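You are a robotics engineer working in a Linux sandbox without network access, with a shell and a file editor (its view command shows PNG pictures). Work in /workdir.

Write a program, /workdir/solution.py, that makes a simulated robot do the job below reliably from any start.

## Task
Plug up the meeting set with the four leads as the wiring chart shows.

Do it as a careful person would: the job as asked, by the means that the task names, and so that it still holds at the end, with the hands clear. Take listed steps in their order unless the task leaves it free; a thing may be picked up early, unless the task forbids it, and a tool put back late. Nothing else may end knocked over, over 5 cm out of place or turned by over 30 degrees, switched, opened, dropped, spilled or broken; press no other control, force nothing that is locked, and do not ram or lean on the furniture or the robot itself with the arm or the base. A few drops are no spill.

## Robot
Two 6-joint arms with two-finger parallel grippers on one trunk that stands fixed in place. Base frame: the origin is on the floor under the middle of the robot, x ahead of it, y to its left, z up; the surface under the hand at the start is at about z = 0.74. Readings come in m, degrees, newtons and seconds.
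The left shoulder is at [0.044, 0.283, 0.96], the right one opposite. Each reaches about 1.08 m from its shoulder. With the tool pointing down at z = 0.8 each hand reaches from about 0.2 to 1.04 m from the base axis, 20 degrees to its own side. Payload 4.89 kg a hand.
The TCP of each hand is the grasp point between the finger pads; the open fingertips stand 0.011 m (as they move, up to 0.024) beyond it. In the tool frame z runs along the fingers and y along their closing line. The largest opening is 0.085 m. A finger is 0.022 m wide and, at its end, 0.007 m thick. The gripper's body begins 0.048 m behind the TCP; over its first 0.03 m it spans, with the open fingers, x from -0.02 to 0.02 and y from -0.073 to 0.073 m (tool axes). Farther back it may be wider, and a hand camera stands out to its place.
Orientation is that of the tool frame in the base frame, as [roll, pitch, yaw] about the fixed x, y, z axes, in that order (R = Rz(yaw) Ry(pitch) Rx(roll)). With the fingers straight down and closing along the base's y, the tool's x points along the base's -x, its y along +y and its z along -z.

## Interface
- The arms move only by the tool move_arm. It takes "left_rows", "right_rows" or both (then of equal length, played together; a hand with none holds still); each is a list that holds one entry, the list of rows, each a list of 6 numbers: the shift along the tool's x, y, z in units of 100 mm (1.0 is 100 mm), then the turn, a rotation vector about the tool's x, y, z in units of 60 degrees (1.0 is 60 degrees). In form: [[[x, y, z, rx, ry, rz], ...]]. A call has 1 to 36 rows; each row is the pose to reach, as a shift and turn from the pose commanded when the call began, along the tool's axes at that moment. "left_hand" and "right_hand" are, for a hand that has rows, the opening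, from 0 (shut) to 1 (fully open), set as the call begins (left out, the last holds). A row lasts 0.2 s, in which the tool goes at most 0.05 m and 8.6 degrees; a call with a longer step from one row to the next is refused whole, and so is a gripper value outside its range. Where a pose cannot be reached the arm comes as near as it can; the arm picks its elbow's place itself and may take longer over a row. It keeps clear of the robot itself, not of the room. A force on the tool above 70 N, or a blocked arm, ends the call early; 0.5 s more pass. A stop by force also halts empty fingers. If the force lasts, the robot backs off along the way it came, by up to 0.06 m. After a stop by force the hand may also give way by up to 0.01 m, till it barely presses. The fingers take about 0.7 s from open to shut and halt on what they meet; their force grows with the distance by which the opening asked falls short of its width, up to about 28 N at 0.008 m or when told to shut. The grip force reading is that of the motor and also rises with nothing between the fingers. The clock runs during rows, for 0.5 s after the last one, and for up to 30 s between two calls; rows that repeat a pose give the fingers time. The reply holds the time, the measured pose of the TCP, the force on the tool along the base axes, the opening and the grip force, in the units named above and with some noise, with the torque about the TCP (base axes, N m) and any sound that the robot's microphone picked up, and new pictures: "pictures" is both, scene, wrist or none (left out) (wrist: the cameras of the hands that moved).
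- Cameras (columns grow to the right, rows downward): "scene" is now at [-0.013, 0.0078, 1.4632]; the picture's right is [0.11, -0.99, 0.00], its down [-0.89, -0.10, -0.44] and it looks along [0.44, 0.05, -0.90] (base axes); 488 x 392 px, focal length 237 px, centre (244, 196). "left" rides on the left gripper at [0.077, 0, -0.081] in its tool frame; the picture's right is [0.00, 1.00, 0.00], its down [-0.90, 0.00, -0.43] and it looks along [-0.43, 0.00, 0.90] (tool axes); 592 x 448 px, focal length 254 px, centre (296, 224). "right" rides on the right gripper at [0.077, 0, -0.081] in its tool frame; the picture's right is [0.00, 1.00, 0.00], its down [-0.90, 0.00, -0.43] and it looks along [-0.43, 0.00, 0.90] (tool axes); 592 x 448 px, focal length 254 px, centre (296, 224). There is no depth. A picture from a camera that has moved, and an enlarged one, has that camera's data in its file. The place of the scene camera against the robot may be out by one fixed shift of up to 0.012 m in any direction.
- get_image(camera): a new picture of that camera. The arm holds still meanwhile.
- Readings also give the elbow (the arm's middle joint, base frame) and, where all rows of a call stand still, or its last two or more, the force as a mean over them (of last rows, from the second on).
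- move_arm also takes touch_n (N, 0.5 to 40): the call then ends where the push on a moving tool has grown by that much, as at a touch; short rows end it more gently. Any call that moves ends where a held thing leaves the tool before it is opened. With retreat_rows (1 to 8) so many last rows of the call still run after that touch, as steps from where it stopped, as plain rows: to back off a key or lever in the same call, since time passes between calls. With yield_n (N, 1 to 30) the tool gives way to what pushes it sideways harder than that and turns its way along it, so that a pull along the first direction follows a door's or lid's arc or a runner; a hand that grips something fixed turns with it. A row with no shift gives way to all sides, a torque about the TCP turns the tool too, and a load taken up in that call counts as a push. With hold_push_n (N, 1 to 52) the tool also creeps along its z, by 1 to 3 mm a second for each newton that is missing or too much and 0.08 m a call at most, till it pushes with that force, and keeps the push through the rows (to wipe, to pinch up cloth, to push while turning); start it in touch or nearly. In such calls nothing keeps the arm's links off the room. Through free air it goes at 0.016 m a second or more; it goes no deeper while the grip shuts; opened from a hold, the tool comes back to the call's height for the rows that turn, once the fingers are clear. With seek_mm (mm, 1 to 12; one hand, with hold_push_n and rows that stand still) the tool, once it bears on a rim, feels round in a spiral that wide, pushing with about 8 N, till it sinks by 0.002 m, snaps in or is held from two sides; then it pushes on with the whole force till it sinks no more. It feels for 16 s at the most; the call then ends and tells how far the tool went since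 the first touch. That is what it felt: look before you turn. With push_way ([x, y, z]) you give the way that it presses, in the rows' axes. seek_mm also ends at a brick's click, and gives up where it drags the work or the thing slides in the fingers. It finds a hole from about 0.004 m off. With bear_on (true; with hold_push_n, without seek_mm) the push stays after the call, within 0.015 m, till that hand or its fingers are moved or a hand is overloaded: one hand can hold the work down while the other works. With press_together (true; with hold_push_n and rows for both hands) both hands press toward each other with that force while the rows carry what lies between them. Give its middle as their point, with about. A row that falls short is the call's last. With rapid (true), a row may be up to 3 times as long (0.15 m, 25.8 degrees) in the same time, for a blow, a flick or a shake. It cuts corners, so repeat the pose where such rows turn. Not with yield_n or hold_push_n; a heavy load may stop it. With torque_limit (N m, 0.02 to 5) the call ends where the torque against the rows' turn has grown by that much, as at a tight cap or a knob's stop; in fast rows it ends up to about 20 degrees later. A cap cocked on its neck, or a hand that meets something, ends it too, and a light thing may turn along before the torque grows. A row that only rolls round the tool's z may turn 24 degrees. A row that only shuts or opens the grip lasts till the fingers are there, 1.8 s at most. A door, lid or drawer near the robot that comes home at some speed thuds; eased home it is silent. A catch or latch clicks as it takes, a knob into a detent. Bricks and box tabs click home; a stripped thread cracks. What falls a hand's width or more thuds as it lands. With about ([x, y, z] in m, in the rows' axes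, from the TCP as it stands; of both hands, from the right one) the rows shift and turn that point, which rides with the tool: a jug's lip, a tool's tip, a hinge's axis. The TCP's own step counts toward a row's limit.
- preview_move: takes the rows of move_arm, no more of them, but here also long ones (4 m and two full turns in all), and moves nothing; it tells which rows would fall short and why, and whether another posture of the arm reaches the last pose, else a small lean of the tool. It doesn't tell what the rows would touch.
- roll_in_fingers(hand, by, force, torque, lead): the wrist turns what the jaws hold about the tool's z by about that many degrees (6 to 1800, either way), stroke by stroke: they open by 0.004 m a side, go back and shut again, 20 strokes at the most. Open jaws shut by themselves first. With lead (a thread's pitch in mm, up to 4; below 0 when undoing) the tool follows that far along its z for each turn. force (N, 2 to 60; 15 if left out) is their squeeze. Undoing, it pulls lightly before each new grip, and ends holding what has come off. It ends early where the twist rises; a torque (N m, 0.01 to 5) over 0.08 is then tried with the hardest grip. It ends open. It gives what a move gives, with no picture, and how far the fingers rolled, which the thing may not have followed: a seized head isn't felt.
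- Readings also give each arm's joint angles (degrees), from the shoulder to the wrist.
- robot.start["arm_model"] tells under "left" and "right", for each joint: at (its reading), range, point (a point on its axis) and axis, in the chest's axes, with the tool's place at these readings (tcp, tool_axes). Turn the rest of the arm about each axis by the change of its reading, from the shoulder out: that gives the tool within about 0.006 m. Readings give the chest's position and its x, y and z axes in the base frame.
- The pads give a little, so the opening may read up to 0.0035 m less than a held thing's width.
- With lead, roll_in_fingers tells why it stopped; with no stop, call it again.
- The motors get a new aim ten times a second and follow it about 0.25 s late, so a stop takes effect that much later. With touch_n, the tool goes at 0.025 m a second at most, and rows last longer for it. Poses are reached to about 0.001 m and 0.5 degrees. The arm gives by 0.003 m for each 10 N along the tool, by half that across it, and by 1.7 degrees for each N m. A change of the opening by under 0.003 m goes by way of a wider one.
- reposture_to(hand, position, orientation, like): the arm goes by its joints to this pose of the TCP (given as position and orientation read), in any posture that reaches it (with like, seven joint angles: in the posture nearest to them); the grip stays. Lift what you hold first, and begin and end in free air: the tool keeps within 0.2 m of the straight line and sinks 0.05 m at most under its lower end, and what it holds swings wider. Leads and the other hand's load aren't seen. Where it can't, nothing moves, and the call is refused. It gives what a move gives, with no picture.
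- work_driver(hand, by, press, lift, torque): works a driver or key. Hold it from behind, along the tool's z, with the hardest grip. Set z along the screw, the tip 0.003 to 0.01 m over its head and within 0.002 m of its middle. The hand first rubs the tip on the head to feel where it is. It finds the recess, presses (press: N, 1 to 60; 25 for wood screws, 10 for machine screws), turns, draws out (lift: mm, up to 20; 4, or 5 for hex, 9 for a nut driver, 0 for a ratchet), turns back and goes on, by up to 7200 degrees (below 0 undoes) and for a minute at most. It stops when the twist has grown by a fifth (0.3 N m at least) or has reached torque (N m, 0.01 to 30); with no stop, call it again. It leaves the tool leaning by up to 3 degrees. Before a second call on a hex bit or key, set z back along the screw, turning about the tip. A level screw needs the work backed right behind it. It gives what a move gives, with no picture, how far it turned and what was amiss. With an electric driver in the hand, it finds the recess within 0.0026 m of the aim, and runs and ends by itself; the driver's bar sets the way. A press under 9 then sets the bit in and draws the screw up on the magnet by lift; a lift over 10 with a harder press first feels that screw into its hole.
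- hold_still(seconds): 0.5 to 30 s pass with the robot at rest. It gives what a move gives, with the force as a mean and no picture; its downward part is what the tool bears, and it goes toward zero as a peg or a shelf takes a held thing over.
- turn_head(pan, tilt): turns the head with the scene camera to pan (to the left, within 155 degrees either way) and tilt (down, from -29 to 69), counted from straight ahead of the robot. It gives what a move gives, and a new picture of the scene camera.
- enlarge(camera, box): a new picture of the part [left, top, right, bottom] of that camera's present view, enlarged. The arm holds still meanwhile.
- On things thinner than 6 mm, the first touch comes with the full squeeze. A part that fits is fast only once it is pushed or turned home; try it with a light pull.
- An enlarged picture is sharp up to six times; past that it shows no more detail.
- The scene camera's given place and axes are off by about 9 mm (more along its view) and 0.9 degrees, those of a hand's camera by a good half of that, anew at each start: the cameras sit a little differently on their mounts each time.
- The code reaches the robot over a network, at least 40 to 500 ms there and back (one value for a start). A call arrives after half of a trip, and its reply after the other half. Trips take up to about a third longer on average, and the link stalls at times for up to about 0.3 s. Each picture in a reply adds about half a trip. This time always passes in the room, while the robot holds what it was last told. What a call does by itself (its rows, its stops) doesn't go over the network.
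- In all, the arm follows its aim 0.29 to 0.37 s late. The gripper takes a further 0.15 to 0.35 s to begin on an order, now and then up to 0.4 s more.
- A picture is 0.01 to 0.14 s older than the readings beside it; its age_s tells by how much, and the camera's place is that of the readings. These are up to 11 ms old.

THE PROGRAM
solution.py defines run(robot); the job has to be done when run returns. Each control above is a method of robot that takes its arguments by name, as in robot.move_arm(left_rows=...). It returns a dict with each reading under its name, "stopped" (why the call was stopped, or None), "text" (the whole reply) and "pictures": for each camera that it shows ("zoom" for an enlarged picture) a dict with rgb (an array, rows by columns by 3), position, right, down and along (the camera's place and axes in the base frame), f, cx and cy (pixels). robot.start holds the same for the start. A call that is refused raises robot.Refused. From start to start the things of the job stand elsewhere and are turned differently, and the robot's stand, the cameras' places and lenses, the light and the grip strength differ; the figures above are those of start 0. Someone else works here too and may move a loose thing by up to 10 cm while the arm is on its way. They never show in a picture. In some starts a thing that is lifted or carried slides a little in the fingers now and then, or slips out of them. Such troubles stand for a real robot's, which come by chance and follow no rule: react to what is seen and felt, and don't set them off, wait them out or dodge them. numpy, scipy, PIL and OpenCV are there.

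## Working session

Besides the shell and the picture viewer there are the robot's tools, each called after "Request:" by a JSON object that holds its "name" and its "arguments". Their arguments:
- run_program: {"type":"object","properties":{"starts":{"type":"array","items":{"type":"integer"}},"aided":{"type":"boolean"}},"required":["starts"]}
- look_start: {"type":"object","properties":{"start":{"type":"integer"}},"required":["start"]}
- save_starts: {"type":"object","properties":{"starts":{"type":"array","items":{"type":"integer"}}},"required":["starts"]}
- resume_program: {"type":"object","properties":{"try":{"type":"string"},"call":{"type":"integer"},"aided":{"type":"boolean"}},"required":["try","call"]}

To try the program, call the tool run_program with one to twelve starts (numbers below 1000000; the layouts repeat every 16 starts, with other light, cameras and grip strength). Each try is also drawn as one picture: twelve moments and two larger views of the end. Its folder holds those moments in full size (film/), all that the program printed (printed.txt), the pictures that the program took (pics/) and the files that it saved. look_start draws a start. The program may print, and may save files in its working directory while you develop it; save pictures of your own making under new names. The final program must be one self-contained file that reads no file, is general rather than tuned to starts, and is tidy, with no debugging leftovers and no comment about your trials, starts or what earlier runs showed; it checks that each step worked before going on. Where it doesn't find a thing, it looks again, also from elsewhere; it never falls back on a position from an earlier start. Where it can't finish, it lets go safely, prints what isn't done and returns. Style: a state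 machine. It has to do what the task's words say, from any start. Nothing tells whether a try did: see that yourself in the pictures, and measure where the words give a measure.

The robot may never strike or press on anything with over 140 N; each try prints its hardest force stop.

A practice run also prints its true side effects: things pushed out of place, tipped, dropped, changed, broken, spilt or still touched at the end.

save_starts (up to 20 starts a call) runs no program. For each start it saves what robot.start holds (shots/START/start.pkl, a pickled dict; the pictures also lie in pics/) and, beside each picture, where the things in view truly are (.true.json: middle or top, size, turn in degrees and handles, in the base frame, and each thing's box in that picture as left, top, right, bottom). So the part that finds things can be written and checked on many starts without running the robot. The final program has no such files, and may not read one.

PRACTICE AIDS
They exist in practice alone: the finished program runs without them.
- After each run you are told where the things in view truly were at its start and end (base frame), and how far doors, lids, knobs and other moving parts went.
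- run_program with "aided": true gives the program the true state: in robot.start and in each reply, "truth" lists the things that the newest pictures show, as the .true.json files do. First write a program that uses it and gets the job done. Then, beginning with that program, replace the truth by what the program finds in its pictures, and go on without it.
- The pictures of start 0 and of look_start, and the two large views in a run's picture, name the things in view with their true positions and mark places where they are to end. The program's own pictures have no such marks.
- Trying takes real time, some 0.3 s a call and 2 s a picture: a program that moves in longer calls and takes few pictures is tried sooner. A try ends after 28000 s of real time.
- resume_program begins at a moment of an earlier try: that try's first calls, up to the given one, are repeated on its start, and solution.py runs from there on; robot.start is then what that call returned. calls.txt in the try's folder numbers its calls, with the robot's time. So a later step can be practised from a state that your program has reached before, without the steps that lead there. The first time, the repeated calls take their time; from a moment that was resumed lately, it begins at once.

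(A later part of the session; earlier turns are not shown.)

```bash
cd /workdir && cat src/g_job.py
```

```text
# ---------------------------------------------------------------- the job

class State(Enum):
    FIND_SET = auto()
    CALIBRATE = auto()
    READ_CHART = auto()
    SURVEY = auto()
    LOOK_CLOSELY = auto()
    CHOOSE = auto()
    INSPECT = auto()
    GRASP = auto()
    CARRY = auto()
    ALIGN = auto()
    PUSH = auto()
    PRESS = auto()
    LAY_DOWN = auto()
    PINCH = auto()
    DRAW = auto()
    RELEASE = auto()
    RECOVER = auto()
    FINISH = auto()


class Job:
    """The state machine. Each state is the method of its name and gives the next state."""
    HEAD_POSES = ((0, 52), (12, 48), (-12, 56), (0, 42))
    # Yaw, lean, distance and place along the row for each look at the sockets.
    SOCKET_LOOKS = ((0, 20, 0.30, 0.0), (35, 15, 0.22, 0.05), (30, 35, 0.20, 0.0), (0, 35, 0.17, 0.0),
                    (-30, 35, 0.20, 0.0), (-35, 15, 0.22, -0.05), (0, 8, 0.20, 0.0))
    # Shift ahead, roll and dip: how a plug may lie otherwise than it seemed to.
    LIES = ((0.0, 0, 0), (0.006, 0, 0), (-0.006, 0, 0), (0.0, 0, 12), (0.0, 25, 0), (0.0, -25, 0), (0.0, 90, 0))
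    LEANS = (15.0, 8.0, 24.0, 0.0)
    # To the left and up: where a plug is aimed after each miss.
    SEARCH = ((0.0, 0.0), (0.0, 0.002), (0.0, -0.002), (0.0018, 0.0), (-0.0018, 0.0))
    MOST_ROUNDS = 45
    MOST_TROUBLES = 30

    def __init__(self, robot):
        self.rig = Rig(robot)
        self.row = None
        self.rows = {}
        self.desk = None
        self.plan = None
        self.held = None
        self.socket_row = None
        self.looked_closely = False
        self.in_doubt = False
        self.presses = Counter()
        self.rounds = 0
        self.troubles = 0

    def run(self):
        state = State.FIND_SET
        while state:
            try:
                state = getattr(self, state.name.lower())()
            except Trouble as trouble:
                print(f"{state.name.lower()}: {trouble}")
                self.troubles += 1
                if self.plan and state is not State.LAY_DOWN:
                    self.desk.note_setback(self.plan)
                state = State.LAY_DOWN if self.holds_plug() and state is not State.LAY_DOWN else State.RECOVER

    # -------- shared steps

    def above(self, pose):
        return pose.at_height(max(pose.place[2], (self.row.table if self.rows else NOMINAL_TABLE) + TRAVEL_HEIGHT))

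    def park(self, hands=HANDS):
        away = [hand for hand in hands if np.linalg.norm(self.rig.pose(hand).place - PARK[hand].place) > 0.02]
        if away:
            self.rig.move({hand: [self.above(self.rig.pose(hand)), PARK[hand]] for hand in away}, stride=0.045)

    def holds_plug(self):
        return self.held is not None and abs(self.rig.opening(self.plan.hand) - self.plan.end.plug.span) < 0.003

    def held_plug(self):
        plug, pose = self.held
        return plug.carried(pose, self.rig.pose(self.plan.hand))

    def measure_held(self, also=()):
        """See how the plug sits in the fingers. Gives the picture."""
        if not self.holds_plug():
            raise Trouble("the plug has slipped out")
        hand, guess = self.plan.hand, self.held_plug()
        view = self.rig.enlarge(hand, [*guess.surroundings(0.02), *also])
        plug, share = fit_plug(view, guess, np.array([0.004, 0.001, 0.004, 1.5, 15.0, 1.5]),
                               [(0.0, 0.0, dip) for dip in (0.0, -20.0, 20.0, -40.0, 40.0)], held=True)
        if share < 0.7:
            raise Trouble("the plug does not sit in the fingers as it should")
        self.held = plug, self.rig.pose(hand)
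        return view

    def hands_for(self, place):
        return HANDS if place[1] > 0.0 else HANDS[::-1]

    def can_take(self, plan, plug, play):
        """Whether the plan's hand, at its lean, can take this plug to the goal. Sets the grip."""
        row, end = self.rows[plan.hand], plan.end
        plan.grip = grip_on(plug, plan.lean, row, row.yaw + 70.0 * end.outward)
        held = between_fingers(plug, plan.grip)
        plan.run_up = self.desk.run_up(plug, plan.grip)
        path = [plan.grip, *carry_path(held, plan.grip, row, plan.goal, plan.run_up)]
        if plan.work is Work.SEAT:
            path.append(pose_that_brings(held, plan.grip, plug_at(row, end.socket, end.colour)))
        ends = plug.to_base(level_points([-TAIL, plug.nose - 0.012], [-0.003, 0.003]))
        return (self.desk.clear(ends, 0.0) and self.desk.fits(path, plug.width + 2 * play)
                and self.rig.reaches(plan.hand, [self.above(replace(plan.grip, lean=0.0)), *path, self.above(path[-1])]))

    def find_way(self, plan):
        """Fill in the hand and the poses of a plan. Tells whether there are any."""
        desk, end = self.desk, plan.end
        if plan.work is Work.FREE:
            for plan.hand in self.hands_for(plan.grip.place) if desk.fits([plan.grip, *plan.path], PINCH_OPENING) else ():
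                if self.rig.reaches(plan.hand, [self.above(plan.grip), plan.grip, *plan.path, self.above(plan.path[-1])]):
                    return True
            return False
        if plan.work is Work.SEAT:
            plan.goal = plug_at(self.row, end.socket, end.colour, LOOK_GAP)
        ways = list(itertools.product(self.hands_for(end.plug.place + plan.goal.place), self.LEANS))
        first = desk.setbacks_at(end, end.plug.place) % len(ways)
        for plan.hand, plan.lean in ways[first:] + ways[:first]:
            if self.can_take(plan, end.plug, PLAY + 0.002):
                return True
        return False

    def shut_at_grip(self, leeway):
        """Come down to the plan's grip and shut the fingers. Gives their opening."""
        rig, plan = self.rig, self.plan
        rig.go(plan.hand, plan.grip, touch=7.0)
        if rig.pose(plan.hand).place[2] > plan.grip.place[2] + leeway:
            raise Trouble("something is under a finger")
        return rig.set_fingers(plan.hand, 0.0)

    def check_socket(self, socket):
        """Look from above whether a socket's plug is home. Gives a plan if it sits askew."""
        desk, hand = self.desk, "left" if SOCKET_PLACES[socket] > 0.0 else "right"
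        home = plug_at(self.rows[hand], socket, desk.wiring[socket])
        view = self.rig.enlarge(hand, home.surroundings(0.025))
        plug, share = fit_plug(view, home, np.array([0.005, 0.001, 0.0007, 1.0, 1.5, 1.5]))
        out, aside, low = (home.place - plug.place) @ home.axes
        askew = abs(wrap(plug.angles[0] - home.angles[0])) > 5.0
        if share > 0.8 and max(abs(aside), abs(low)) < 0.004 and out < 0.012:
            desk.seated.add(socket)
        if socket in desk.seated and share > 0.7 and (askew or out > 0.0028) and self.presses[socket] < 2:
            grip = grip_on(replace(home, place=home.along(-out)), self.LEANS[0], self.row, self.row.yaw)
            return Plan(Work.PRESS, End(home.colour, socket, plug), grip, hand=hand)
        if share < 0.2 or (share > 0.5 and out > 0.0028):
            desk.seated.discard(socket)
        return None

    # -------- getting to know the place

    def find_set(self):
        self.park()
        height = NOMINAL_TABLE + SOCKET_HEIGHT
        self.rig.turn_head(*self.HEAD_POSES[self.troubles % len(self.HEAD_POSES)])
        self.rig.fault["scene"], self.rows = np.zeros(7), {}
        view = self.rig.enlarge("scene", box_corners([0.38, -0.5, height], [0.8, 0.42, height]))
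        self.row = find_row(view, (0.35, -0.3), (0.8, 0.2), height, np.arange(-15.0, 15.1, 0.75))
        if not self.row:
            raise Trouble("the devices are not to be seen")
        return State.CALIBRATE

    def calibrate(self):
        rig, rows = self.rig, {}
        for hand in HANDS:
            row, pictures = self.row, []
            for yaw, lean, distance, along in self.SOCKET_LOOKS:
                target = row.to_base([0.0, (along + 0.015 * (self.troubles % 3)) * SIDE[hand], 0.0])
                rig.go(hand, aim(target, row.yaw + yaw * SIDE[hand], lean, distance), rest=2, look=True)
                pictures.append(rig.latest[hand])
                if len(pictures) == 1:
                    row = find_row(rig.view(hand), row.origin[:2] - 0.05, row.origin[:2] + 0.05, row.origin[2],
                                   row.yaw + np.arange(-4.0, 4.1, 1.0)) or row
            result = calibrate(pictures, row)
            if not result:
                raise Trouble("the pictures of the sockets do not agree")
            rig.fault[hand], rows[hand] = result
            self.park()
        true = Row(np.mean([row.origin for row in rows.values()], 0), np.mean([row.yaw for row in rows.values()]))
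        scene, swing = rig.view("scene"), true.axes @ self.row.axes.T
        shift = true.origin + swing @ (scene.place - self.row.origin) - scene.place
        rig.fault["scene"] = np.array([*shift @ scene.axes, *Rotation.from_matrix(swing).as_rotvec() @ scene.axes, 0.0])
        self.row, self.rows = true, rows
        return State.READ_CHART

    def read_chart(self):
        behind_row = self.row.to_base([[0.1, 0.38, 0.0], [0.1, -0.38, 0.0], [0.25, 0.38, 0.25], [0.25, -0.38, 0.25],
                                       [0.42, 0.0, 0.25]])
        wiring = read_chart(self.rig.enlarge("scene", behind_row), self.row)
        for hand in HANDS:
            if not wiring:
                self.rig.go(hand, aim(self.row.to_base([0.17, 0.0, 0.13]), self.row.yaw, 10.0, 0.36), rest=2, look=True)
                wiring = read_chart(self.rig.view(hand), self.row)
                self.park()
        if not wiring:
            raise Trouble("the chart cannot be read")
        self.desk = Desk(self.row, wiring)
        return State.SURVEY

    # -------- seeing what is left to do

    def halves(self):
        """The corners of the left and the right half of the table before the devices."""
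        return [self.row.to_base(box_corners([-0.30, -0.03 * SIDE[hand], -SOCKET_HEIGHT], [0.0, 0.38 * SIDE[hand], 0.01]))
                for hand in HANDS]

    def survey(self):
        self.plan = None
        self.in_doubt |= self.rig.heard("pop")
        if self.in_doubt or len(self.desk.seated) == len(self.desk.wiring):
            return State.LOOK_CLOSELY
        self.park()
        self.desk.update([self.rig.enlarge("scene", half) for half in self.halves()])
        self.looked_closely = False
        return State.CHOOSE

    def look_closely(self):
        self.plan = None
        self.park()
        aside = 0.17 + 0.025 * (self.troubles % 3)
        self.rig.move({hand: [Pose(self.row.to_base([-0.05, aside * SIDE[hand], 0.26]), self.row.yaw, -10.0)]
                       for hand in HANDS}, stride=0.045, rest=2)
        self.plan = next(filter(None, map(self.check_socket, range(len(SOCKET_PLACES)))), None)
        self.in_doubt = self.plan is not None
        if self.plan:
            return State.PRESS
        if len(self.desk.seated) == len(self.desk.wiring):
            return State.FINISH
        self.desk.update([self.rig.enlarge(hand, half) for hand, half in zip(HANDS, self.halves())])
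        self.looked_closely = True
        self.park()
        return State.CHOOSE

    def choose(self):
        plans = itertools.chain(self.desk.easy_plans(), self.desk.hard_plans() if self.looked_closely else ())
        self.plan = next(filter(self.find_way, plans), None)
        if not self.plan and not self.looked_closely:
            return State.LOOK_CLOSELY
        if not self.plan:
            raise Trouble("no loose end can be taken")
        self.rounds += 1
        if self.rounds > self.MOST_ROUNDS:
            return State.FINISH
        return State.PINCH if self.plan.work is Work.FREE else State.INSPECT

    # -------- taking a plug home

    def inspect(self):
        rig, plan, desk = self.rig, self.plan, self.desk
        hand, row, guess = plan.hand, self.rows[plan.hand], plan.end.plug
        rig.go(hand, self.above(replace(plan.grip, lean=0.0)), opening=guess.width + 2 * PLAY, stride=0.045, rest=2)
        view = rig.enlarge(hand, guess.surroundings(0.04))
        middle = row.to_local(guess.place)[:2]
        table = TableMap([view], row, middle - 0.07, middle + 0.07)
        near = [plug for plug in table.plugs(guess.colour, desk.seated_plugs())
                if np.linalg.norm(plug.place - guess.place) < 0.025]
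        if not near:
            raise Trouble("the plug is not where it was")
        plug, _ = fit_plug(view, near[0], np.array([0.01, 0.01, 0.002, 8.0, 2.0, 20.0]), self.LIES[:3])
        beside, over = crowding(plug, table, PLAY)
        if beside > 0.33 or over > 0.06:
            raise Trouble("another lead is in the fingers' way")
        if abs(wrap(plug.angles[0] - guess.angles[0])) > 60.0 or not self.can_take(plan, plug, PLAY):
            raise Trouble("the plug cannot be taken as it lies")
        rig.go(hand, plan.grip.shifted(0.045 * UP), rest=2)
        plug, share = fit_plug(rig.enlarge(hand, plug.surroundings(0.028)), plug,
                               np.array([0.005, 0.005, 0.003, 15.0, 10.0, 10.0]), self.LIES)
        if share < 0.5:
            raise Trouble("the plug does not show clearly")
        if plug.on_side and plan.work is Work.SEAT:
            plan.work, plan.goal = Work.SET_ASIDE, None
        plan.end.plug, plan.grip = plug, grip_on(plug, plan.lean, row, plan.grip.yaw)
        return State.GRASP

    def grasp(self):
        rig, plan = self.rig, self.plan
        hand, plug = plan.hand, plan.end.plug
        rig.go(hand, plan.grip.shifted(0.018 * UP), rest=0)
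        width = self.shut_at_grip(0.0045)
        if abs(width - plug.span) > 0.0018:
            raise Trouble(f"the fingers shut to {width * 1000:.1f} mm")
        self.held = between_fingers(plug, rig.pose(hand)), rig.pose(hand)
        return State.CARRY if plan.work is Work.SEAT else State.LAY_DOWN

    def carry(self):
        rig, plan = self.rig, self.plan
        hand, row = plan.hand, self.rows[plan.hand]
        goal = plug_at(row, plan.end.socket, plan.end.colour, LOOK_GAP)
        rig.go(hand, *carry_path(self.held_plug(), rig.pose(hand), row, goal, plan.run_up), stride=0.02, rest=2)
        return State.ALIGN

    def align(self):
        rig, plan = self.rig, self.plan
        hand, row, socket, colour = plan.hand, self.rows[plan.hand], plan.end.socket, plan.end.colour
        for _ in range(4):
            place = row.sockets()[socket]
            view = self.measure_held(also=place + box_corners(np.full(3, -0.01), np.full(3, 0.01)))
            ready, home = (pose_that_brings(*self.held, plug_at(row, socket, colour, gap)) for gap in (LOOK_GAP, None))
            if not -5.0 < home.lean < 42.0 or not self.desk.fits([ready, home], self.held[0].width + 0.006):
                raise Trouble("the plug has moved too far in the fingers")
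            if np.abs(ready.angles - rig.pose(hand).angles).max() < 5.0:
                seen = measure_socket(view, row, place)
                shift = seen[0] - place if seen and np.linalg.norm(seen[0] - place) < 0.0035 else 0.0
                self.socket_row = Row(row.origin + shift + row.axes[:, 1:] @ self.SEARCH[plan.misses], row.yaw)
                return State.PUSH
            rig.go(hand, ready, stride=0.01, rest=2)
        raise Trouble("the plug keeps turning in the fingers")

    def push(self):
        rig, plan = self.rig, self.plan
        hand, ahead = plan.hand, self.row.axes[:, 0]
        back, ready, home = (pose_that_brings(*self.held, plug_at(self.socket_row, plan.end.socket, plan.end.colour, gap))
                             for gap in (LOOK_GAP, PUSH_GAP, None))
        rig.settle(hand, ready)
        rig.heard("snap")
        rig.go(hand, rig.pose(hand).shifted((home.place - rig.pose(hand).place) @ ahead * ahead + 0.012 * ahead),
               stride=0.003, touch=20.0)
        if rig.heard("snap"):
            self.desk.seated.add(plan.end.socket)
            return State.RELEASE
        rig.go(hand, back, stride=0.01, rest=2)
        plan.misses += 1
        if plan.misses == len(self.SEARCH):
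            raise Trouble("the plug does not go home")
        return State.ALIGN

    def press(self):
        rig, plan = self.rig, self.plan
        self.presses[plan.end.socket] += 1
        self.park()
        rig.go(plan.hand, self.above(plan.grip), plan.grip.shifted(0.02 * UP), opening=plan.end.plug.width + 4 * PLAY)
        if abs(self.shut_at_grip(0.003) - plan.end.plug.width) > 0.003:
            raise Trouble("the fingers did not get the plug")
        rig.go(plan.hand, rig.pose(plan.hand).shifted(0.02 * self.row.axes[:, 0]), stride=0.003, touch=20.0)
        return State.RELEASE

    # -------- moving a plug to a better place

    def lay_down(self):
        rig, plan = self.rig, self.plan
        hand, row, start = plan.hand, self.rows[plan.hand], self.rig.pose(plan.hand)
        self.desk.moves[plan.end.socket] += 1
        plug = between_fingers(plan.end.plug, plan.grip).carried(plan.grip, start)
        others = (spot for spot, _ in self.desk.free_spots(plan.end, plug.place))
        for spot in itertools.chain([plan.goal] if plan.work is Work.SET_ASIDE and plan.goal else [], others):
            path = carry_path(plug, start, row, spot)
            if self.desk.fits(path[-2:], plug.width + 2 * PLAY) and rig.reaches(hand, path[-2:]):
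                rig.go(hand, *path[:-1], path[-1].shifted(0.02 * UP), stride=0.02)
                rig.go(hand, path[-1].shifted(0.0005 * UP), touch=6.0)
                return State.RELEASE
        raise Trouble("there is no free place in reach")

    def pinch(self):
        rig, plan = self.rig, self.plan
        self.desk.moves[plan.end.socket] += 1
        rig.go(plan.hand, self.above(plan.grip), plan.grip.shifted(0.02 * UP), opening=PINCH_OPENING)
        if not 0.001 < self.shut_at_grip(0.003) < 2.6 * CABLE_RADIUS:
            raise Trouble("the fingers did not get the cable alone")
        return State.DRAW

    def draw(self):
        rig, plan = self.rig, self.plan
        rig.go(plan.hand, *plan.path[:-1], plan.path[-1].shifted(0.015 * UP), stride=0.012)
        rig.go(plan.hand, plan.path[-1], touch=6.0)
        return State.RELEASE

    # -------- letting go

    def release(self):
        rig, hand = self.rig, self.plan.hand
        self.held = None
        rig.set_fingers(hand, rig.opening(hand) + 0.009)
        rig.go(hand, rig.pose(hand).shifted(0.03 * UP - 0.004 * self.row.axes[:, 0]), stride=0.015, rest=0)
        return State.SURVEY

    def recover(self):
        """Let go, and bring both hands back by any way."""
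        rig, self.held, self.plan = self.rig, None, None
        for hand in HANDS:
            with suppress(Trouble):
                if rig.reading[hand + "_finger_force"] > 5.0:
                    rig.set_fingers(hand, rig.opening(hand) + 0.009)
                self.park([hand])
                continue
            with suppress(Trouble):
                rig.go(hand, self.above(rig.pose(hand)))
            with suppress(Trouble):
                rig.reposture(hand, PARK[hand])
        if self.troubles >= self.MOST_TROUBLES:
            return State.FINISH
        return State.SURVEY if self.desk else State.FIND_SET

    def finish(self):
        with suppress(Trouble):
            self.park()
        missing = [name for k, name in enumerate(SOCKET_NAMES) if not self.desk or k not in self.desk.seated]
        print("Not done: no plug is home in " + ", ".join(missing) + "." if missing else "All eight plugs are home.")


def run(robot):
    Job(robot).run()
```

```bash
cd /workdir && sed -n 160,295p src/f_plan.py
```

```text
    """Points in and on a hand, with the room between its fingers."""
    z = np.arange(FINGER_REACH, -0.15, -0.008)
    levels = (-0.15, -0.10, -0.078, -0.048, -0.018, -0.010)
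    half_x = np.interp(z, levels, (0.042, 0.040, 0.022, 0.020, 0.014, FINGER_HALF_WIDTH))
    half_y = np.interp(z, levels, (0.045, 0.060, 0.073, 0.070, opening / 2 + 0.018, opening / 2 + 0.007))
    sections = level_points([-1.0, 0.0, 1.0], np.linspace(-1.0, 1.0, 9))
    body = sections * np.stack([half_x, half_y, z], 1)[:, None] + z[:, None, None] * UP
    camera = CAMERA_ON_TOOL + box_corners(np.full(3, -0.024), np.full(3, 0.024))
    return pose.place + np.concatenate([body.reshape(-1, 3), camera]) @ pose.axes.T


@dataclass
class End:
    """An end of a lead: its socket, its plug if that is seen, and the lead's other plug and socket."""
    colour: str
    socket: int
    plug: Plug
    partner: Plug = None
    partner_socket: int = None

    @property
    def outward(self):
        """1 if this end belongs to the left of its partner, else -1."""
        return 1 if self.socket < self.partner_socket else -1


@dataclass(eq=False)
class Lead:
    """A lead as it lies, or as it is foreseen to lie once more of its plugs are home."""
    colour: str
    plugs: dict                # by socket
    loose: frozenset           # the sockets whose plugs are not home
    cable: np.ndarray          # from its left plug to its right one
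    doubt: float = 0.004       # how far it may lie from there

    def line_from(self, socket):
        """Points along the whole lead, from the tip of one plug to that of the other."""
        first, last = self.plugs[socket], self.plugs[sum(self.plugs) - socket]
        cable = self.cable if socket == min(self.plugs) else self.cable[::-1]
        return np.vstack([first.along(first.nose), cable, last.along(last.nose)])

    @property
    def line(self):
        return self.line_from(min(self.plugs))


class Work(Enum):
    SEAT = auto()              # take the plug home
    SET_ASIDE = auto()         # move it out of another plug's way
    FREE = auto()              # draw it into the open by its cable
    PRESS = auto()             # set it straight in its socket


@dataclass
class Plan:
    work: Work
    end: End
    grip: Pose = None
    path: list = None
    goal: Plug = None
    hand: str = None
    lean: float = 0.0
    run_up: float = 0.0
    misses: int = 0


def chance_within(gap, limit, doubt):
    """The chance that a gap, known to within `doubt`, is smaller than the limit."""
    return ndtr((limit - gap) / doubt) - ndtr((-limit - gap) / doubt)


def shading(row, socket, place, doubt):
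    """The chance that a plug that is home keeps the fingers from one on the table."""
    x, y, _ = row.to_local(place)
    return chance_within(y - SOCKET_PLACES[socket], 0.039, doubt) * ndtr((x + 0.072) / doubt)


def hindrance(row, plug, doubt, other):
    """The chance that another lead is in the way of the fingers that take a plug."""
    body = np.array([plug.along(-0.007), plug.along(0.007)])
    both = np.hypot(doubt, other.doubt)
    chances = [chance_within(gaps_between(body, other.cable).min(), 0.017, both)]
    for socket, its in other.plugs.items():
        chances.append(chance_within(gaps_between(body, its.place[None]).min(), 0.027, both) if socket in other.loose
                       else shading(row, socket, plug.place, doubt))
    return 1.0 - np.prod(1.0 - np.array(chances))


def entanglement(socket, lead, after, other, under):
    """How badly another lead fares when a plug is moved: whether it is swept along, and, if it
    lies on top, whether it is dragged, hooked, or has the far plug drawn through under it."""
    start, end = lead.line_from(socket), after.line_from(socket)
    low = slice(LINKS // 2, None)
    swept = np.linspace(start[low], end[low], 16)[2:].reshape(-1, 3)
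    cost = sum(np.interp(gaps_between(other.plugs[k].place[None], swept)[0], (0.01, 0.025), (0.7, 0.0)) for k in other.loose)
    met = crossings(start, other.line) if under else []
    if len(met):
        moved = np.linalg.norm((end - start)[met, :2], axis=1).max() + 0.002 * max(0, LINKS // 2 - met[0])
        cost += np.interp(moved, (0.02, 0.18), (0.0, (0.2, 1.2, 2.0)[len(other.loose)]))
        goal = after.plugs[socket]
        route = np.array([lead.plugs[socket].place, goal.along(0.0 if socket in after.loose else -0.045), goal.place])
        cost += np.interp(met[0], (2, 9), (2.0, 0.7)) * (len(crossings(route, other.line)) % 2)
        trail = np.array([start[-1], end[-1]])
        cost += 20.0 * np.linalg.norm(trail[1] - trail[0]) * bool(len(crossings(trail, other.line)))
    return cost


def awkwardness(row, socket, lead):
    """How troublesome it is, by the lead's own lie, to take this plug of it home next."""
    other, place = sum(lead.plugs) - socket, lead.plugs[socket].place
    if other not in lead.loose:
        return BLOCKED * shading(row, other, place, lead.doubt) + 1.5 * (not on_table(row, place))
    gap = row.to_local(lead.plugs[other].place)[1] - SOCKET_PLACES[socket]
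    return np.interp(gap * np.sign(socket - other), (0.0, 0.06, 0.11, 0.27, 0.36), (2.5, 0.6, 0.0, 0.0, 1.2))


def after_first(row, lead, socket):
    """How a loose lead will lie once this plug of it is home. The cable draws a far partner along."""
    other = sum(lead.plugs) - socket
    home, partner, side = plug_at(row, socket, lead.colour), lead.plugs[other], np.sign(socket - other)
    gap = (partner.place - home.place) @ row.axes
    drawn = np.interp(np.linalg.norm(gap), (0.19, 0.24), (0.0, 1.0))
    place = partner.place + drawn * row.axes @ ([0.5 * gap[0] - 0.037, 0.215 * side, gap[2]] - gap)
    cable, yaw = bent_cable(home, place, side)
    plugs = {socket: home, other: lying(lead.colour, place, yaw, row)}
    return Lead(lead.colour, plugs, frozenset([other]), cable[::-side], 0.010 + 0.012 * drawn)


def after_both(row, colour, left, right):
    """How a lead will lie once both of its plugs are home."""
    plugs = {socket: plug_at(row, socket, colour) for socket in (left, right)}
    return Lead(colour, plugs, frozenset(), bent_cable(plugs[left], plugs[right].place, -1, row.yaw)[0], 0.008)


class Forecast:
    """A search through the orders in which the loose plugs can be taken home. A state is the
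```

```bash
cd /workdir && cat src/d_plugs.py && cat build.sh && cat dev/hook.py
```

```text
# ---------------------------------------------------------------- seeing the leads

BODY_LENGTH = 0.030
BODY_ROUNDING = 0.002
BOOT_LENGTH = 0.010
BOOT_RADII = (0.00425, 0.00305)
TAIL = BODY_LENGTH / 2 + BOOT_LENGTH     # from the middle of the body to the bare cable
CABLE_RADIUS = 0.0024
CABLE_LENGTH = 0.325
BEND_RADIUS = 0.045                      # of the U to which a cable springs back
LINKS = 44                               # in the chain of points that stands for a cable
# Width and height of a plug's coloured body, and the length of its metal tip.
PLUG_SIZES = {"blue": (0.015, 0.013, 0.013), "yellow": (0.017, 0.011, 0.009),
              "red": (0.017, 0.011, 0.009), "green": (0.021, 0.012, 0.009)}


@dataclass(frozen=True, eq=False)
class Plug:
    """A plug: the middle of its body, and its axes (to the tip, across the broad side, up)."""
    colour: str
    place: np.ndarray
    axes: np.ndarray

    @property
    def half(self):
        return np.array([BODY_LENGTH, *PLUG_SIZES[self.colour][:2]]) / 2

    @property
    def width(self):
        return PLUG_SIZES[self.colour][0]

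    @property
    def on_side(self):
        return abs(self.angles[2]) > 45.0

    @property
    def span(self):
        """What the fingers shut on if they take it from above."""
        return PLUG_SIZES[self.colour][int(self.on_side)]

    @property
    def nose(self):
        """From the middle of the body to the end of the tip."""
        return BODY_LENGTH / 2 + PLUG_SIZES[self.colour][2]

    @cached_property
    def angles(self):
        """Heading, dip of the tip, and roll."""
        yaw, dip, roll = Rotation.from_matrix(self.axes).as_euler("ZYX", degrees=True)
        return np.array([yaw, dip, wrap(2 * roll) / 2])

    def to_base(self, local):
        return self.place + np.asarray(local, float) @ self.axes.T

    def along(self, distance):
        return self.place + distance * self.axes[:, 0]

    def changed(self, by):
        """Shifted and turned (in radians) in its own axes."""
        return Plug(self.colour, self.to_base(by[:3]), self.axes @ Rotation.from_rotvec(by[3:]).as_matrix())

    def carried(self, start, end):
        """Where it is once the tool that holds it has gone from one pose to another."""
        swing = end.axes @ start.axes.T
        return Plug(self.colour, end.place + swing @ (self.place - start.place), swing @ self.axes)

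    def surroundings(self, reach):
        return self.place + box_corners(-np.full(3, reach), np.full(3, reach))


def distance_to_segment(points, start, end):
    span = end - start
    share = np.clip((points - start) @ span / max(span @ span, 1e-12), 0.0, 1.0)
    return np.linalg.norm(points - start - share[..., None] * span, axis=-1)


def rings(*pairs):
    """Points on circles about a plug's axis, each given by its place along it and its radius."""
    angles = np.linspace(0.0, 2 * np.pi, 24, endpoint=False)
    return np.array([[x, radius * np.cos(a), radius * np.sin(a)] for x, radius in pairs for a in angles])


BALL = rings(*((np.sin(a), np.cos(a)) for a in np.radians(np.arange(-90, 91, 22.5))))


def rim_of(plug, view, points):
    """The outline in a view of a convex part of a plug, in the plug's axes: points along it,
    their outward directions, and a test for points that the part hides or backs."""
    hull = points[cv2.convexHull(view.project(plug.to_base(points)).astype(np.float32), returnPoints=False)[:, 0]]
    eye = (view.place - plug.place) @ plug.axes
    spans = np.roll(hull, -1, 0) - hull
    normals = np.cross(hull - eye, spans)
    lengths = np.linalg.norm(normals, axis=1) + 1e-15
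    normals *= (np.sign(normals @ (eye - points.mean(0))) / lengths)[:, None]
    way = np.concatenate([[0.0], np.cumsum(lengths)]) / np.linalg.norm(eye)
    side, share = np.divmod(np.interp(np.arange(0.0003, way[-1], 0.0006), way, np.arange(len(way))), 1.0)
    side = side.astype(int)
    return (hull[side] + share[:, None] * spans[side], normals[side],
            lambda others: np.all((others - eye) @ normals.T < 0.0003, axis=1))


def outline_of(plug, view, held):
    """Points of a plug's body and boot, in its own axes, that make its outline in a view, and
    for each the picture's step for a metre outward. Held, the pads hide its upper sides."""
    rear = -BODY_LENGTH / 2
    corners = box_corners(BODY_ROUNDING - plug.half, plug.half - BODY_ROUNDING)
    body, body_out, in_body = rim_of(plug, view, (corners[:, None] + BODY_ROUNDING * BALL).reshape(-1, 3))
    boot, boot_out, in_boot = rim_of(plug, view, rings((rear, BOOT_RADII[0]), (rear - BOOT_LENGTH, BOOT_RADII[1])))
    *_, in_cable = rim_of(plug, view, rings((rear - BOOT_LENGTH, CABLE_RADIUS), (rear - 0.03, 0.004)))
    by_pads = (np.abs(body[:, 1]) > plug.width / 2 - 0.003) & ((body[:, 2] > -0.002) | (body[:, 0] > -0.0128))
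    on_body = ~in_boot(body) & ~in_cable(body) & ~(held & by_pads)
    on_boot = ~in_body(boot) & ~in_cable(boot)
    points = np.concatenate([body[on_body], boot[on_boot]])
    outward = np.concatenate([body_out[on_body], boot_out[on_boot]])
    return points, (view.project(plug.to_base(points + 0.001 * outward)) - view.project(plug.to_base(points))) / 0.001


def edges_of(plug, view, tint, others, reach, held):
    """The outline's points at which the colour ends within `reach`, their outward steps, the
    pixels where it ends, and the number of points tried. Points under other leads are left out."""
    points, steps = outline_of(plug, view, held)
    pixels = view.project(plug.to_base(points))
    offsets = np.linspace(-reach, reach, 41)
    profiles = view.sample(tint, pixels[:, None] + offsets[:, None] * steps[:, None])
    level = np.maximum(0.5 * (profiles.max(1) + profiles.min(1)), 0.4)
    falls = (profiles[:, :-1] >= level[:, None]) & (profiles[:, 1:] < level[:, None])
    nearest = np.where(falls, np.abs(offsets[:-1]), np.inf).argmin(1)
    each = np.arange(len(points))
    inner, outer = profiles[each, nearest], profiles[each, nearest + 1]
    offset = offsets[nearest] + (offsets[1] - offsets[0]) * (inner - level) / np.maximum(inner - outer, 1e-6)
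    ends = pixels + offset[:, None] * steps
    hidden = (view.sample(others, np.stack([pixels, ends + 0.0006 * steps])) > 0.45) & (not held)
    found = falls[each, nearest] & (np.ptp(profiles, axis=1) > 0.3) & (view.margin(pixels) > 3) & ~hidden[1]
    return points[found], steps[found], ends[found], len(points) - 0.6 * np.sum(hidden.any(0) & ~found)


def fit_plug(view, guess, spread, starts=((0.0, 0.0, 0.0),), held=False):
    """The pose at which a plug's outline lies best on its colour's edge, and the share of the
    outline that does. `spread` tells how far it may be from the guess: three shifts and three
    turns in its own axes. The search begins at each shift ahead, roll and dip in `starts`.
    A seventh unknown is how far the fingers' shade draws the colour's edge inward."""
    spread = np.array([*spread[:3], *np.radians(spread[3:]), 0.0003 if held else 0.00001])
    tint = view.tints[guess.colour]
    others = np.max([view.tints[colour] for colour in COLOURS if colour != guess.colour], 0)

    def gaps(change, points, steps, pixels, _):
        offsets = view.project(guess.changed(change[:6]).to_base(points)) - pixels
        return np.sum(offsets * steps, 1) / np.sum(steps ** 2, 1) - change[6]

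    def misses(change, edges, scale):
        off = gaps(change, *edges) / scale
        return np.concatenate([np.sign(off) * np.sqrt(np.log1p(off ** 2)), change / spread])

    def fitted(change):
        for reach in (0.006, 0.004, 0.003, 0.002, 0.0012, 0.0012):
            edges = edges_of(guess.changed(change[:6]), view, tint, others, reach, held)
            change = least_squares(misses, change, x_scale=spread, max_nfev=6, args=(edges, reach / 5)).x
        return guess.changed(change[:6]), np.exp(-(gaps(change, *edges) / 0.0005) ** 2).sum() / edges[3]

    best = guess, 0.0
    for ahead, roll, dip in starts:
        if best[1] < 0.94:
            plug, share = fitted(np.array([ahead, 0.0, 0.0, np.radians(roll), np.radians(dip), 0.0, 0.0]))
            best = (plug, share) if share > best[1] + 0.03 else best
    return best


def lying(colour, place, yaw, row):
    """A plug that lies flat on the table under a point."""
    return Plug(colour, np.array([*place[:2], row.table + PLUG_SIZES[colour][1] / 2]), turn("z", yaw))


def level_points(along, across):
    return np.array(list(itertools.product(along, across, [0.0])))


class TableMap:
    """The leads' colours on the table before the devices, seen from above in the row's frame."""
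    STEP = 0.001

    def __init__(self, views, row, low=(-0.36, -0.42), high=(0.02, 0.42)):
        self.views, self.row, self.low = views, row, np.array(low)
        self.level = row.table + 0.006
        self.points = row.to_base(level_grid(low, high, self.level - row.origin[2], self.STEP))
        self.tints = {colour: np.zeros(self.points.shape[:2], np.float32) for colour in COLOURS}
        best = np.zeros(self.points.shape[:2])
        for view in views:
            pixels = view.project(self.points)
            margin = view.margin(pixels)
            for colour, tint in self.tints.items():
                tint[margin > best] = view.sample(view.tints[colour], pixels)[margin > best]
            best = np.maximum(best, margin)
        self.others = {but: np.max([self.tints[colour] for colour in COLOURS if colour != but], 0)
                       for but in (*COLOURS, None)}
        self.cable_from = cache(self.cable_from)

    def at(self, image, points):
        cells = (self.row.to_local(points)[..., :2] - self.low) / self.STEP
        return ndimage.map_coordinates(image, np.moveaxis(cells, -1, 0), order=1, mode="constant")

    def shows_at(self, point):
        """Where the map shows a point that is above the table."""
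        view = max(self.views, key=lambda view: view.margin(view.project(point)))
        return view.on_level(view.project(point), self.level)

    def cover(self, points, but=None):
        """The share of these points that leads lie on, but for the lead of one colour."""
        return float(np.mean(self.at(self.others[but], points) > 0.45))

    def covers(self, colour, cable):
        """Whether the lead of this colour shows on top of a cable."""
        return self.at(self.tints[colour], np.linspace(cable[:-1], cable[1:], 5)).max() > 0.55

    def plugs(self, colour, besides):
        """What looks like a plug of this colour, the likeliest first, besides the known ones."""
        known = [self.shows_at(plug.place) for plug in besides if plug.colour == colour]
        bridged = cv2.morphologyEx(self.tints[colour], cv2.MORPH_CLOSE, cv2.getStructuringElement(cv2.MORPH_ELLIPSE, (9, 9)))
        tint = np.maximum(self.tints[colour], np.minimum(bridged, self.others[colour]))
        width = PLUG_SIZES[colour][0]
        thick = cv2.distanceTransform((tint > 0.45).astype(np.uint8), cv2.DIST_L2, 5) * self.STEP
        labels, count = ndimage.label(thick > 0.0046)
        broad = cv2.dilate((thick > 0.017).astype(np.uint8), np.ones((61, 61), np.uint8)) > 0
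        body = level_points(np.linspace(-0.013, 0.013, 7), np.linspace(0.002 - width / 2, width / 2 - 0.002, 4))
        boot = level_points(np.linspace(-0.028, -0.020, 4), [-0.001, 0.001])
        beside = level_points(np.linspace(-0.012, 0.012, 5), [-0.005 - width / 2, 0.005 + width / 2])
        shoulders = level_points([-0.021, -0.024], [-0.008, 0.008])
        ahead = level_points([0.020, 0.023, 0.026], [-0.005, 0.0, 0.005])
        cables = [np.array([[-TAIL - way, bend * way ** 2 / 2, 0.0] for way in (0.012, 0.020, 0.028)])
                  for bend in np.linspace(-24.0, 24.0, 7)]
        yaws = np.arange(0.0, 360.0, 7.5)
        turns = np.array([turn("z", yaw) for yaw in yaws])
        found = []
        for label in range(1, count + 1):
            core = (labels == label) & ~broad
            if core.sum() < 12:
                continue
            middles = self.points[core][::max(2, core.sum() // 100)]
            shares = [self.at(tint, middles[:, None, None] + np.einsum("yij,pj->ypi", turns, part)).mean(-1)
                      for part in (body, boot, beside, shoulders, ahead, *cables)]
            score = np.tensordot([1.0, 0.3, -0.6, -0.3, -0.4], shares[:5], 1) + 0.4 * np.max(shares[5:], 0)
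            for _ in range(2):
                i, k = np.unravel_index(score.argmax(), score.shape)
                if score[i, k] > 0.75 and all(np.linalg.norm(middles[i] - place) > 0.018 for place in known):
                    found.append((score[i, k], lying(colour, middles[i], yaws[k], self.row)))
                ends = middles[i] + np.outer([-0.025, 0.015], turns[k][:, 0])
                score[distance_to_segment(middles, *ends) < 0.011] = 0.0
        return [plug for _, plug in sorted(found, key=lambda item: -item[0])]

    def cable_from(self, plug):
        """Points a link apart along the cable that leaves a plug, as far as it is long."""
        gain = np.maximum(cv2.GaussianBlur(self.tints[plug.colour], (0, 0), 1.5), 0.2 * self.others[plug.colour])
        bends = np.radians(np.arange(-27.0, 28.0, 9.0))
        paths = self.shows_at(plug.along(-TAIL))[None, None]
        ways, scores = np.radians([plug.angles[0] + 180.0]), np.zeros(1)
        for _ in range(LINKS):
            ways = (ways[:, None] + bends).ravel()
            links = CABLE_LENGTH / LINKS * np.stack([np.cos(ways), np.sin(ways), 0.0 * ways], 1)
            ends = np.repeat(paths[:, -1], len(bends), 0) + links
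            scores = (scores[:, None] - 1.2 * bends ** 2).ravel() + self.at(gain, ends) + self.at(gain, ends - links / 2)
            order = np.argsort(-scores)
            cells = np.round(np.column_stack([ends[order, :2] / 0.002, ways[order] / 0.15])) @ [1e8, 1e4, 1.0]
            keep = order[np.sort(np.unique(cells, return_index=True)[1])[:400]]
            paths = np.concatenate([paths[keep // len(bends)], ends[keep, None]], 1)
            ways, scores = ways[keep], scores[keep]
        return paths[0]


#!/bin/bash
cd /workdir
cat src/*.py > solution.py
for f in "$@"; do cat dev/$f.py >> solution.py; done
python3 -m py_compile solution.py && wc -l solution.py


# ======== development hook
import time as _time, traceback as _tb, pickle as _pk
np.set_printoptions(suppress=True, linewidth=200, precision=4)
_LOG = None
_J = {}
def log(*a):
    global _LOG
    if _LOG is None: _LOG = open('log.txt', 'w')
    print(*a, file=_LOG, flush=True)
_print0 = print
def print(*a, **k):
    if k or a[0].startswith(('All', 'Not')): _print0(*a, **k)
def _pl(p, row=None):
    if p is None: return 'None'
    row = row or _J['job'].row
    return '%s %s %s' % (p.colour, np.round(row.to_local(p.place) * 1000, 1), np.round(p.angles, 1))
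def _save(view, tag, draw=None):
    im = np.ascontiguousarray(view.rgb[:, :, ::-1])
    if draw: draw(im)
    cv2.imwrite('v%04d_%s.jpg' % (_J['job'].rig.robot.n, tag), im, [cv2.IMWRITE_JPEG_QUALITY, 88])
_fit0 = fit_plug
def fit_plug(view, guess, spread, *a, **k):
    p, sh = _fit0(view, guess, spread, *a, **k)
    c = (p.place - guess.place) @ guess.axes
    log('      fit %s share %.2f  change %s %s' % (_pl(p), sh, np.round(c * 1000, 1), np.round(Rotation.from_matrix(guess.axes.T @ p.axes).as_rotvec(degrees=True), 1)))
    def draw(im):
        for u, v in view.project(p.to_base(outline_of(p, view, k.get('held', False))[0]))[::2]: cv2.circle(im, (int(u), int(v)), 1, (255, 0, 255), -1)
        cv2.putText(im, '%d %s %.2f' % (_J['job'].rig.robot.n, _J['state'], sh), (4, 24), 0, 0.8, (0, 255, 255), 2)
    if _J['state'] != 'look_closely' or 0.2 < sh < 0.8: _save(view, _J['state'], draw)
    return p, sh
_ms0 = measure_socket
def measure_socket(view, row, near, *a, **k):
    r = _ms0(view, row, near, *a, **k)
    if _J['state'] == 'align': log('      socket', r and (np.round((r[0] - near) @ row.axes * 1000, 1), np.round(r[1] * 1000, 1)))
    return r
def _map_image(job):
    d = job.desk; tm = d.map
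    im = np.zeros(tm.points.shape[:2] + (3,), np.uint8); best = np.zeros(im.shape[:2])
    for v in tm.views:
        px = v.project(tm.points); m = v.margin(px)
        im[m > best] = v.sample(v.rgb, px)[m > best]; best = np.maximum(best, m)
    im = np.ascontiguousarray(im[::-1, ::-1, ::-1])
    def P(p):
        c = (d.row.to_local(p)[:2] - tm.low) / tm.STEP
        return int(im.shape[1] - 1 - c[1]), int(im.shape[0] - 1 - c[0])
    for e in d.ends:
        if e.plug: cv2.arrowedLine(im, P(e.plug.place), P(e.plug.along(0.035)), (255, 255, 255), 1)
    pl = job.plan
    if pl and pl.work is Work.SEAT and pl.end.colour in d.leads and hasattr(d, 'forecast'):
        nx = d.forecast.seated(d.leads[pl.end.colour], pl.end.socket)
        for p in nx.cable: cv2.circle(im, P(p), 1, (255, 255, 255), -1)
        for k in nx.loose: cv2.circle(im, P(nx.plugs[k].place), 7, (255, 255, 255), 1)
    if pl:
        if pl.work is Work.FREE:
            e = pl.end
            for p in tm.cable_from(e.partner or e.plug): cv2.circle(im, P(p), 1, (255, 0, 255), -1)
            cv2.arrowedLine(im, P(pl.grip.place), P(pl.path[-1].place), (255, 0, 255), 2, tipLength=0.1)
        else: cv2.arrowedLine(im, P(pl.end.plug.place), P(pl.goal.place), (255, 0, 255), 2, tipLength=0.1)
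    cv2.putText(im, '%d %s %s' % (job.rig.robot.n, pl.work.name if pl else '-', pl.hand[0] if pl else ''), (4, im.shape[0] - 10), 0, 1.0, (0, 255, 255), 2)
    cv2.imwrite('map%04d.jpg' % job.rig.robot.n, im, [cv2.IMWRITE_JPEG_QUALITY, 88])
class _Spy:
    def __init__(self, robot):
        self.r = robot; self.n = 0; self.t = 0; self.truth = robot.start.get('truth')
    def __getattr__(self, name):
        f = getattr(self.r, name)
        if not callable(f) or name == 'Refused': return f
        def g(**k):
            rep = f(**k); self.n += 1; self.t = rep.get('t', self.t)
            if name == 'move_arm':
                s = '    #%d t%.1f' % (self.n, self.t)
                for h in HANDS:
                    if h + '_rows' in k:
                        P = np.array(rep[h + '_position']); row = _J['job'].rows.get(h) or _J['job'].row
                        s += ' %s n%d %s %s F%s w%.1f g%.0f' % (h[0], len(k[h + '_rows'][0]), np.round((row.to_local(P) if row else P) * 1000, 1), rep[h + '_orientation'], np.round(rep.get(h + '_mean force', rep[h + '_ft_force']), 1), rep[h + '_gripper_width'] * 1000, rep[h + '_finger_force'])
                s += ' ' + ' '.join('%s=%.2f' % (a, b) for a, b in k.items() if not a.endswith('_rows') and a != 'pictures')
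                for l in rep['text'].splitlines():
                    if l.startswith('heard') or 'reach' in l or 'seek' in l or 'felt' in l: s += ' | ' + l[:200]
                if rep['stopped']: s += ' | ' + ('touch' if 'as was asked' in rep['stopped'] else 'STOP ' + rep['stopped'][:130])
                log(s)
            elif name == 'preview_move':
                log('    #%d preview %s' % (self.n, rep['text'][:160].replace('\n', ' ') if 'fall short' in rep['text'] else 'ok'))
            else:
                log('    #%d %s %s' % (self.n, name, k.get('camera', '')), *[l for l in rep['text'].splitlines() if l.startswith('heard')])
            if rep.get('truth') and name == 'enlarge' and _J['job'].plan:
                j = _J['job']
                for x in rep['truth']:
                    if x['name'] == j.plan.end.colour + ' plug':
                        log('      truth', np.round(j.row.to_local(x['centre']) * 1000), 'yaw', wrap(x['yaw'] + 90), 'tilt', x['tilt'], x['foot_top_z'])
            return rep
        return g
def _wrap(name):
    f = getattr(Job, name)
    def g(self):
        _J['state'] = name
        t = _time.process_time(); log('%s (t=%.0f)' % (name.upper(), self.rig.robot.t))
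        if name == 'choose':
            log('  seated', sorted(self.desk.seated))
            for e in self.desk.ends: log('  end', e.socket, _pl(e.plug))
            if hasattr(self.desk, 'orders'): log('  costs', [(round(float(c), 1), ''.join(map(str, o))) for c, o in self.desk.orders()[:4]], [a[0] + '<' + b[0] for a, b in self.desk.pile], 'taking', {e.socket: round(self.desk.taking_cost(e), 1) for e in self.desk.ends if e.plug})
            d = self.desk; _pk.dump(([(v.picture, self.rig.fault[c]) for v, c in zip(d.map.views, HANDS if self.looked_closely else ('scene', 'scene'))], (d.row.origin, d.row.yaw), d.wiring, d.seated, d.setbacks, dict(d.moves)), open('desk%04d.pkl' % self.rig.robot.n, 'wb'))
        try: r = f(self)
        except Trouble as e:
            log('  !! ', name, e)
            if name == 'choose': _map_image(self)
            raise
        if name == 'choose':
            p = self.plan
            if p: log('  plan #%d' % self.rig.robot.n, p.work.name, p.end.socket, _pl(p.end.plug), p.hand, p.lean, 'yaw %.0f' % p.grip.yaw, 'run-up %.3f' % p.run_up if getattr(p, 'run_up', 0) else '')
            _map_image(self)
        if name == 'push' and r is State.RELEASE:
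            pl = self.held_plug(); h = plug_at(self.socket_row, self.plan.end.socket, pl.colour)
            log('  HOME', self.plan.end.socket, pl.colour, 'misses', self.plan.misses, np.round((pl.along(0.02) - h.along(0.02)) * 1000, 1))
        if name == 'push' and r is State.ALIGN: log('  MISS', self.plan.end.socket)
        if name == 'calibrate':
            for h in self.rows: log('  ', h, self.rows[h], self.rig.fault[h])
        if name == 'finish': log('  END', self.desk and sorted(self.desk.seated), 'rounds', self.rounds, 'troubles', self.troubles, 'calls', self.rig.robot.n, 't %.0f' % self.rig.robot.t)
        if _time.process_time() - t > 4: log('  cpu %.1f' % (_time.process_time() - t))
        return r
    setattr(Job, name, g)
for _s in State: _wrap(_s.name.lower())
def run(robot):
    job = _J['job'] = Job(_Spy(robot))
    try: job.run()
    except Exception: log(_tb.format_exc()); raise
```

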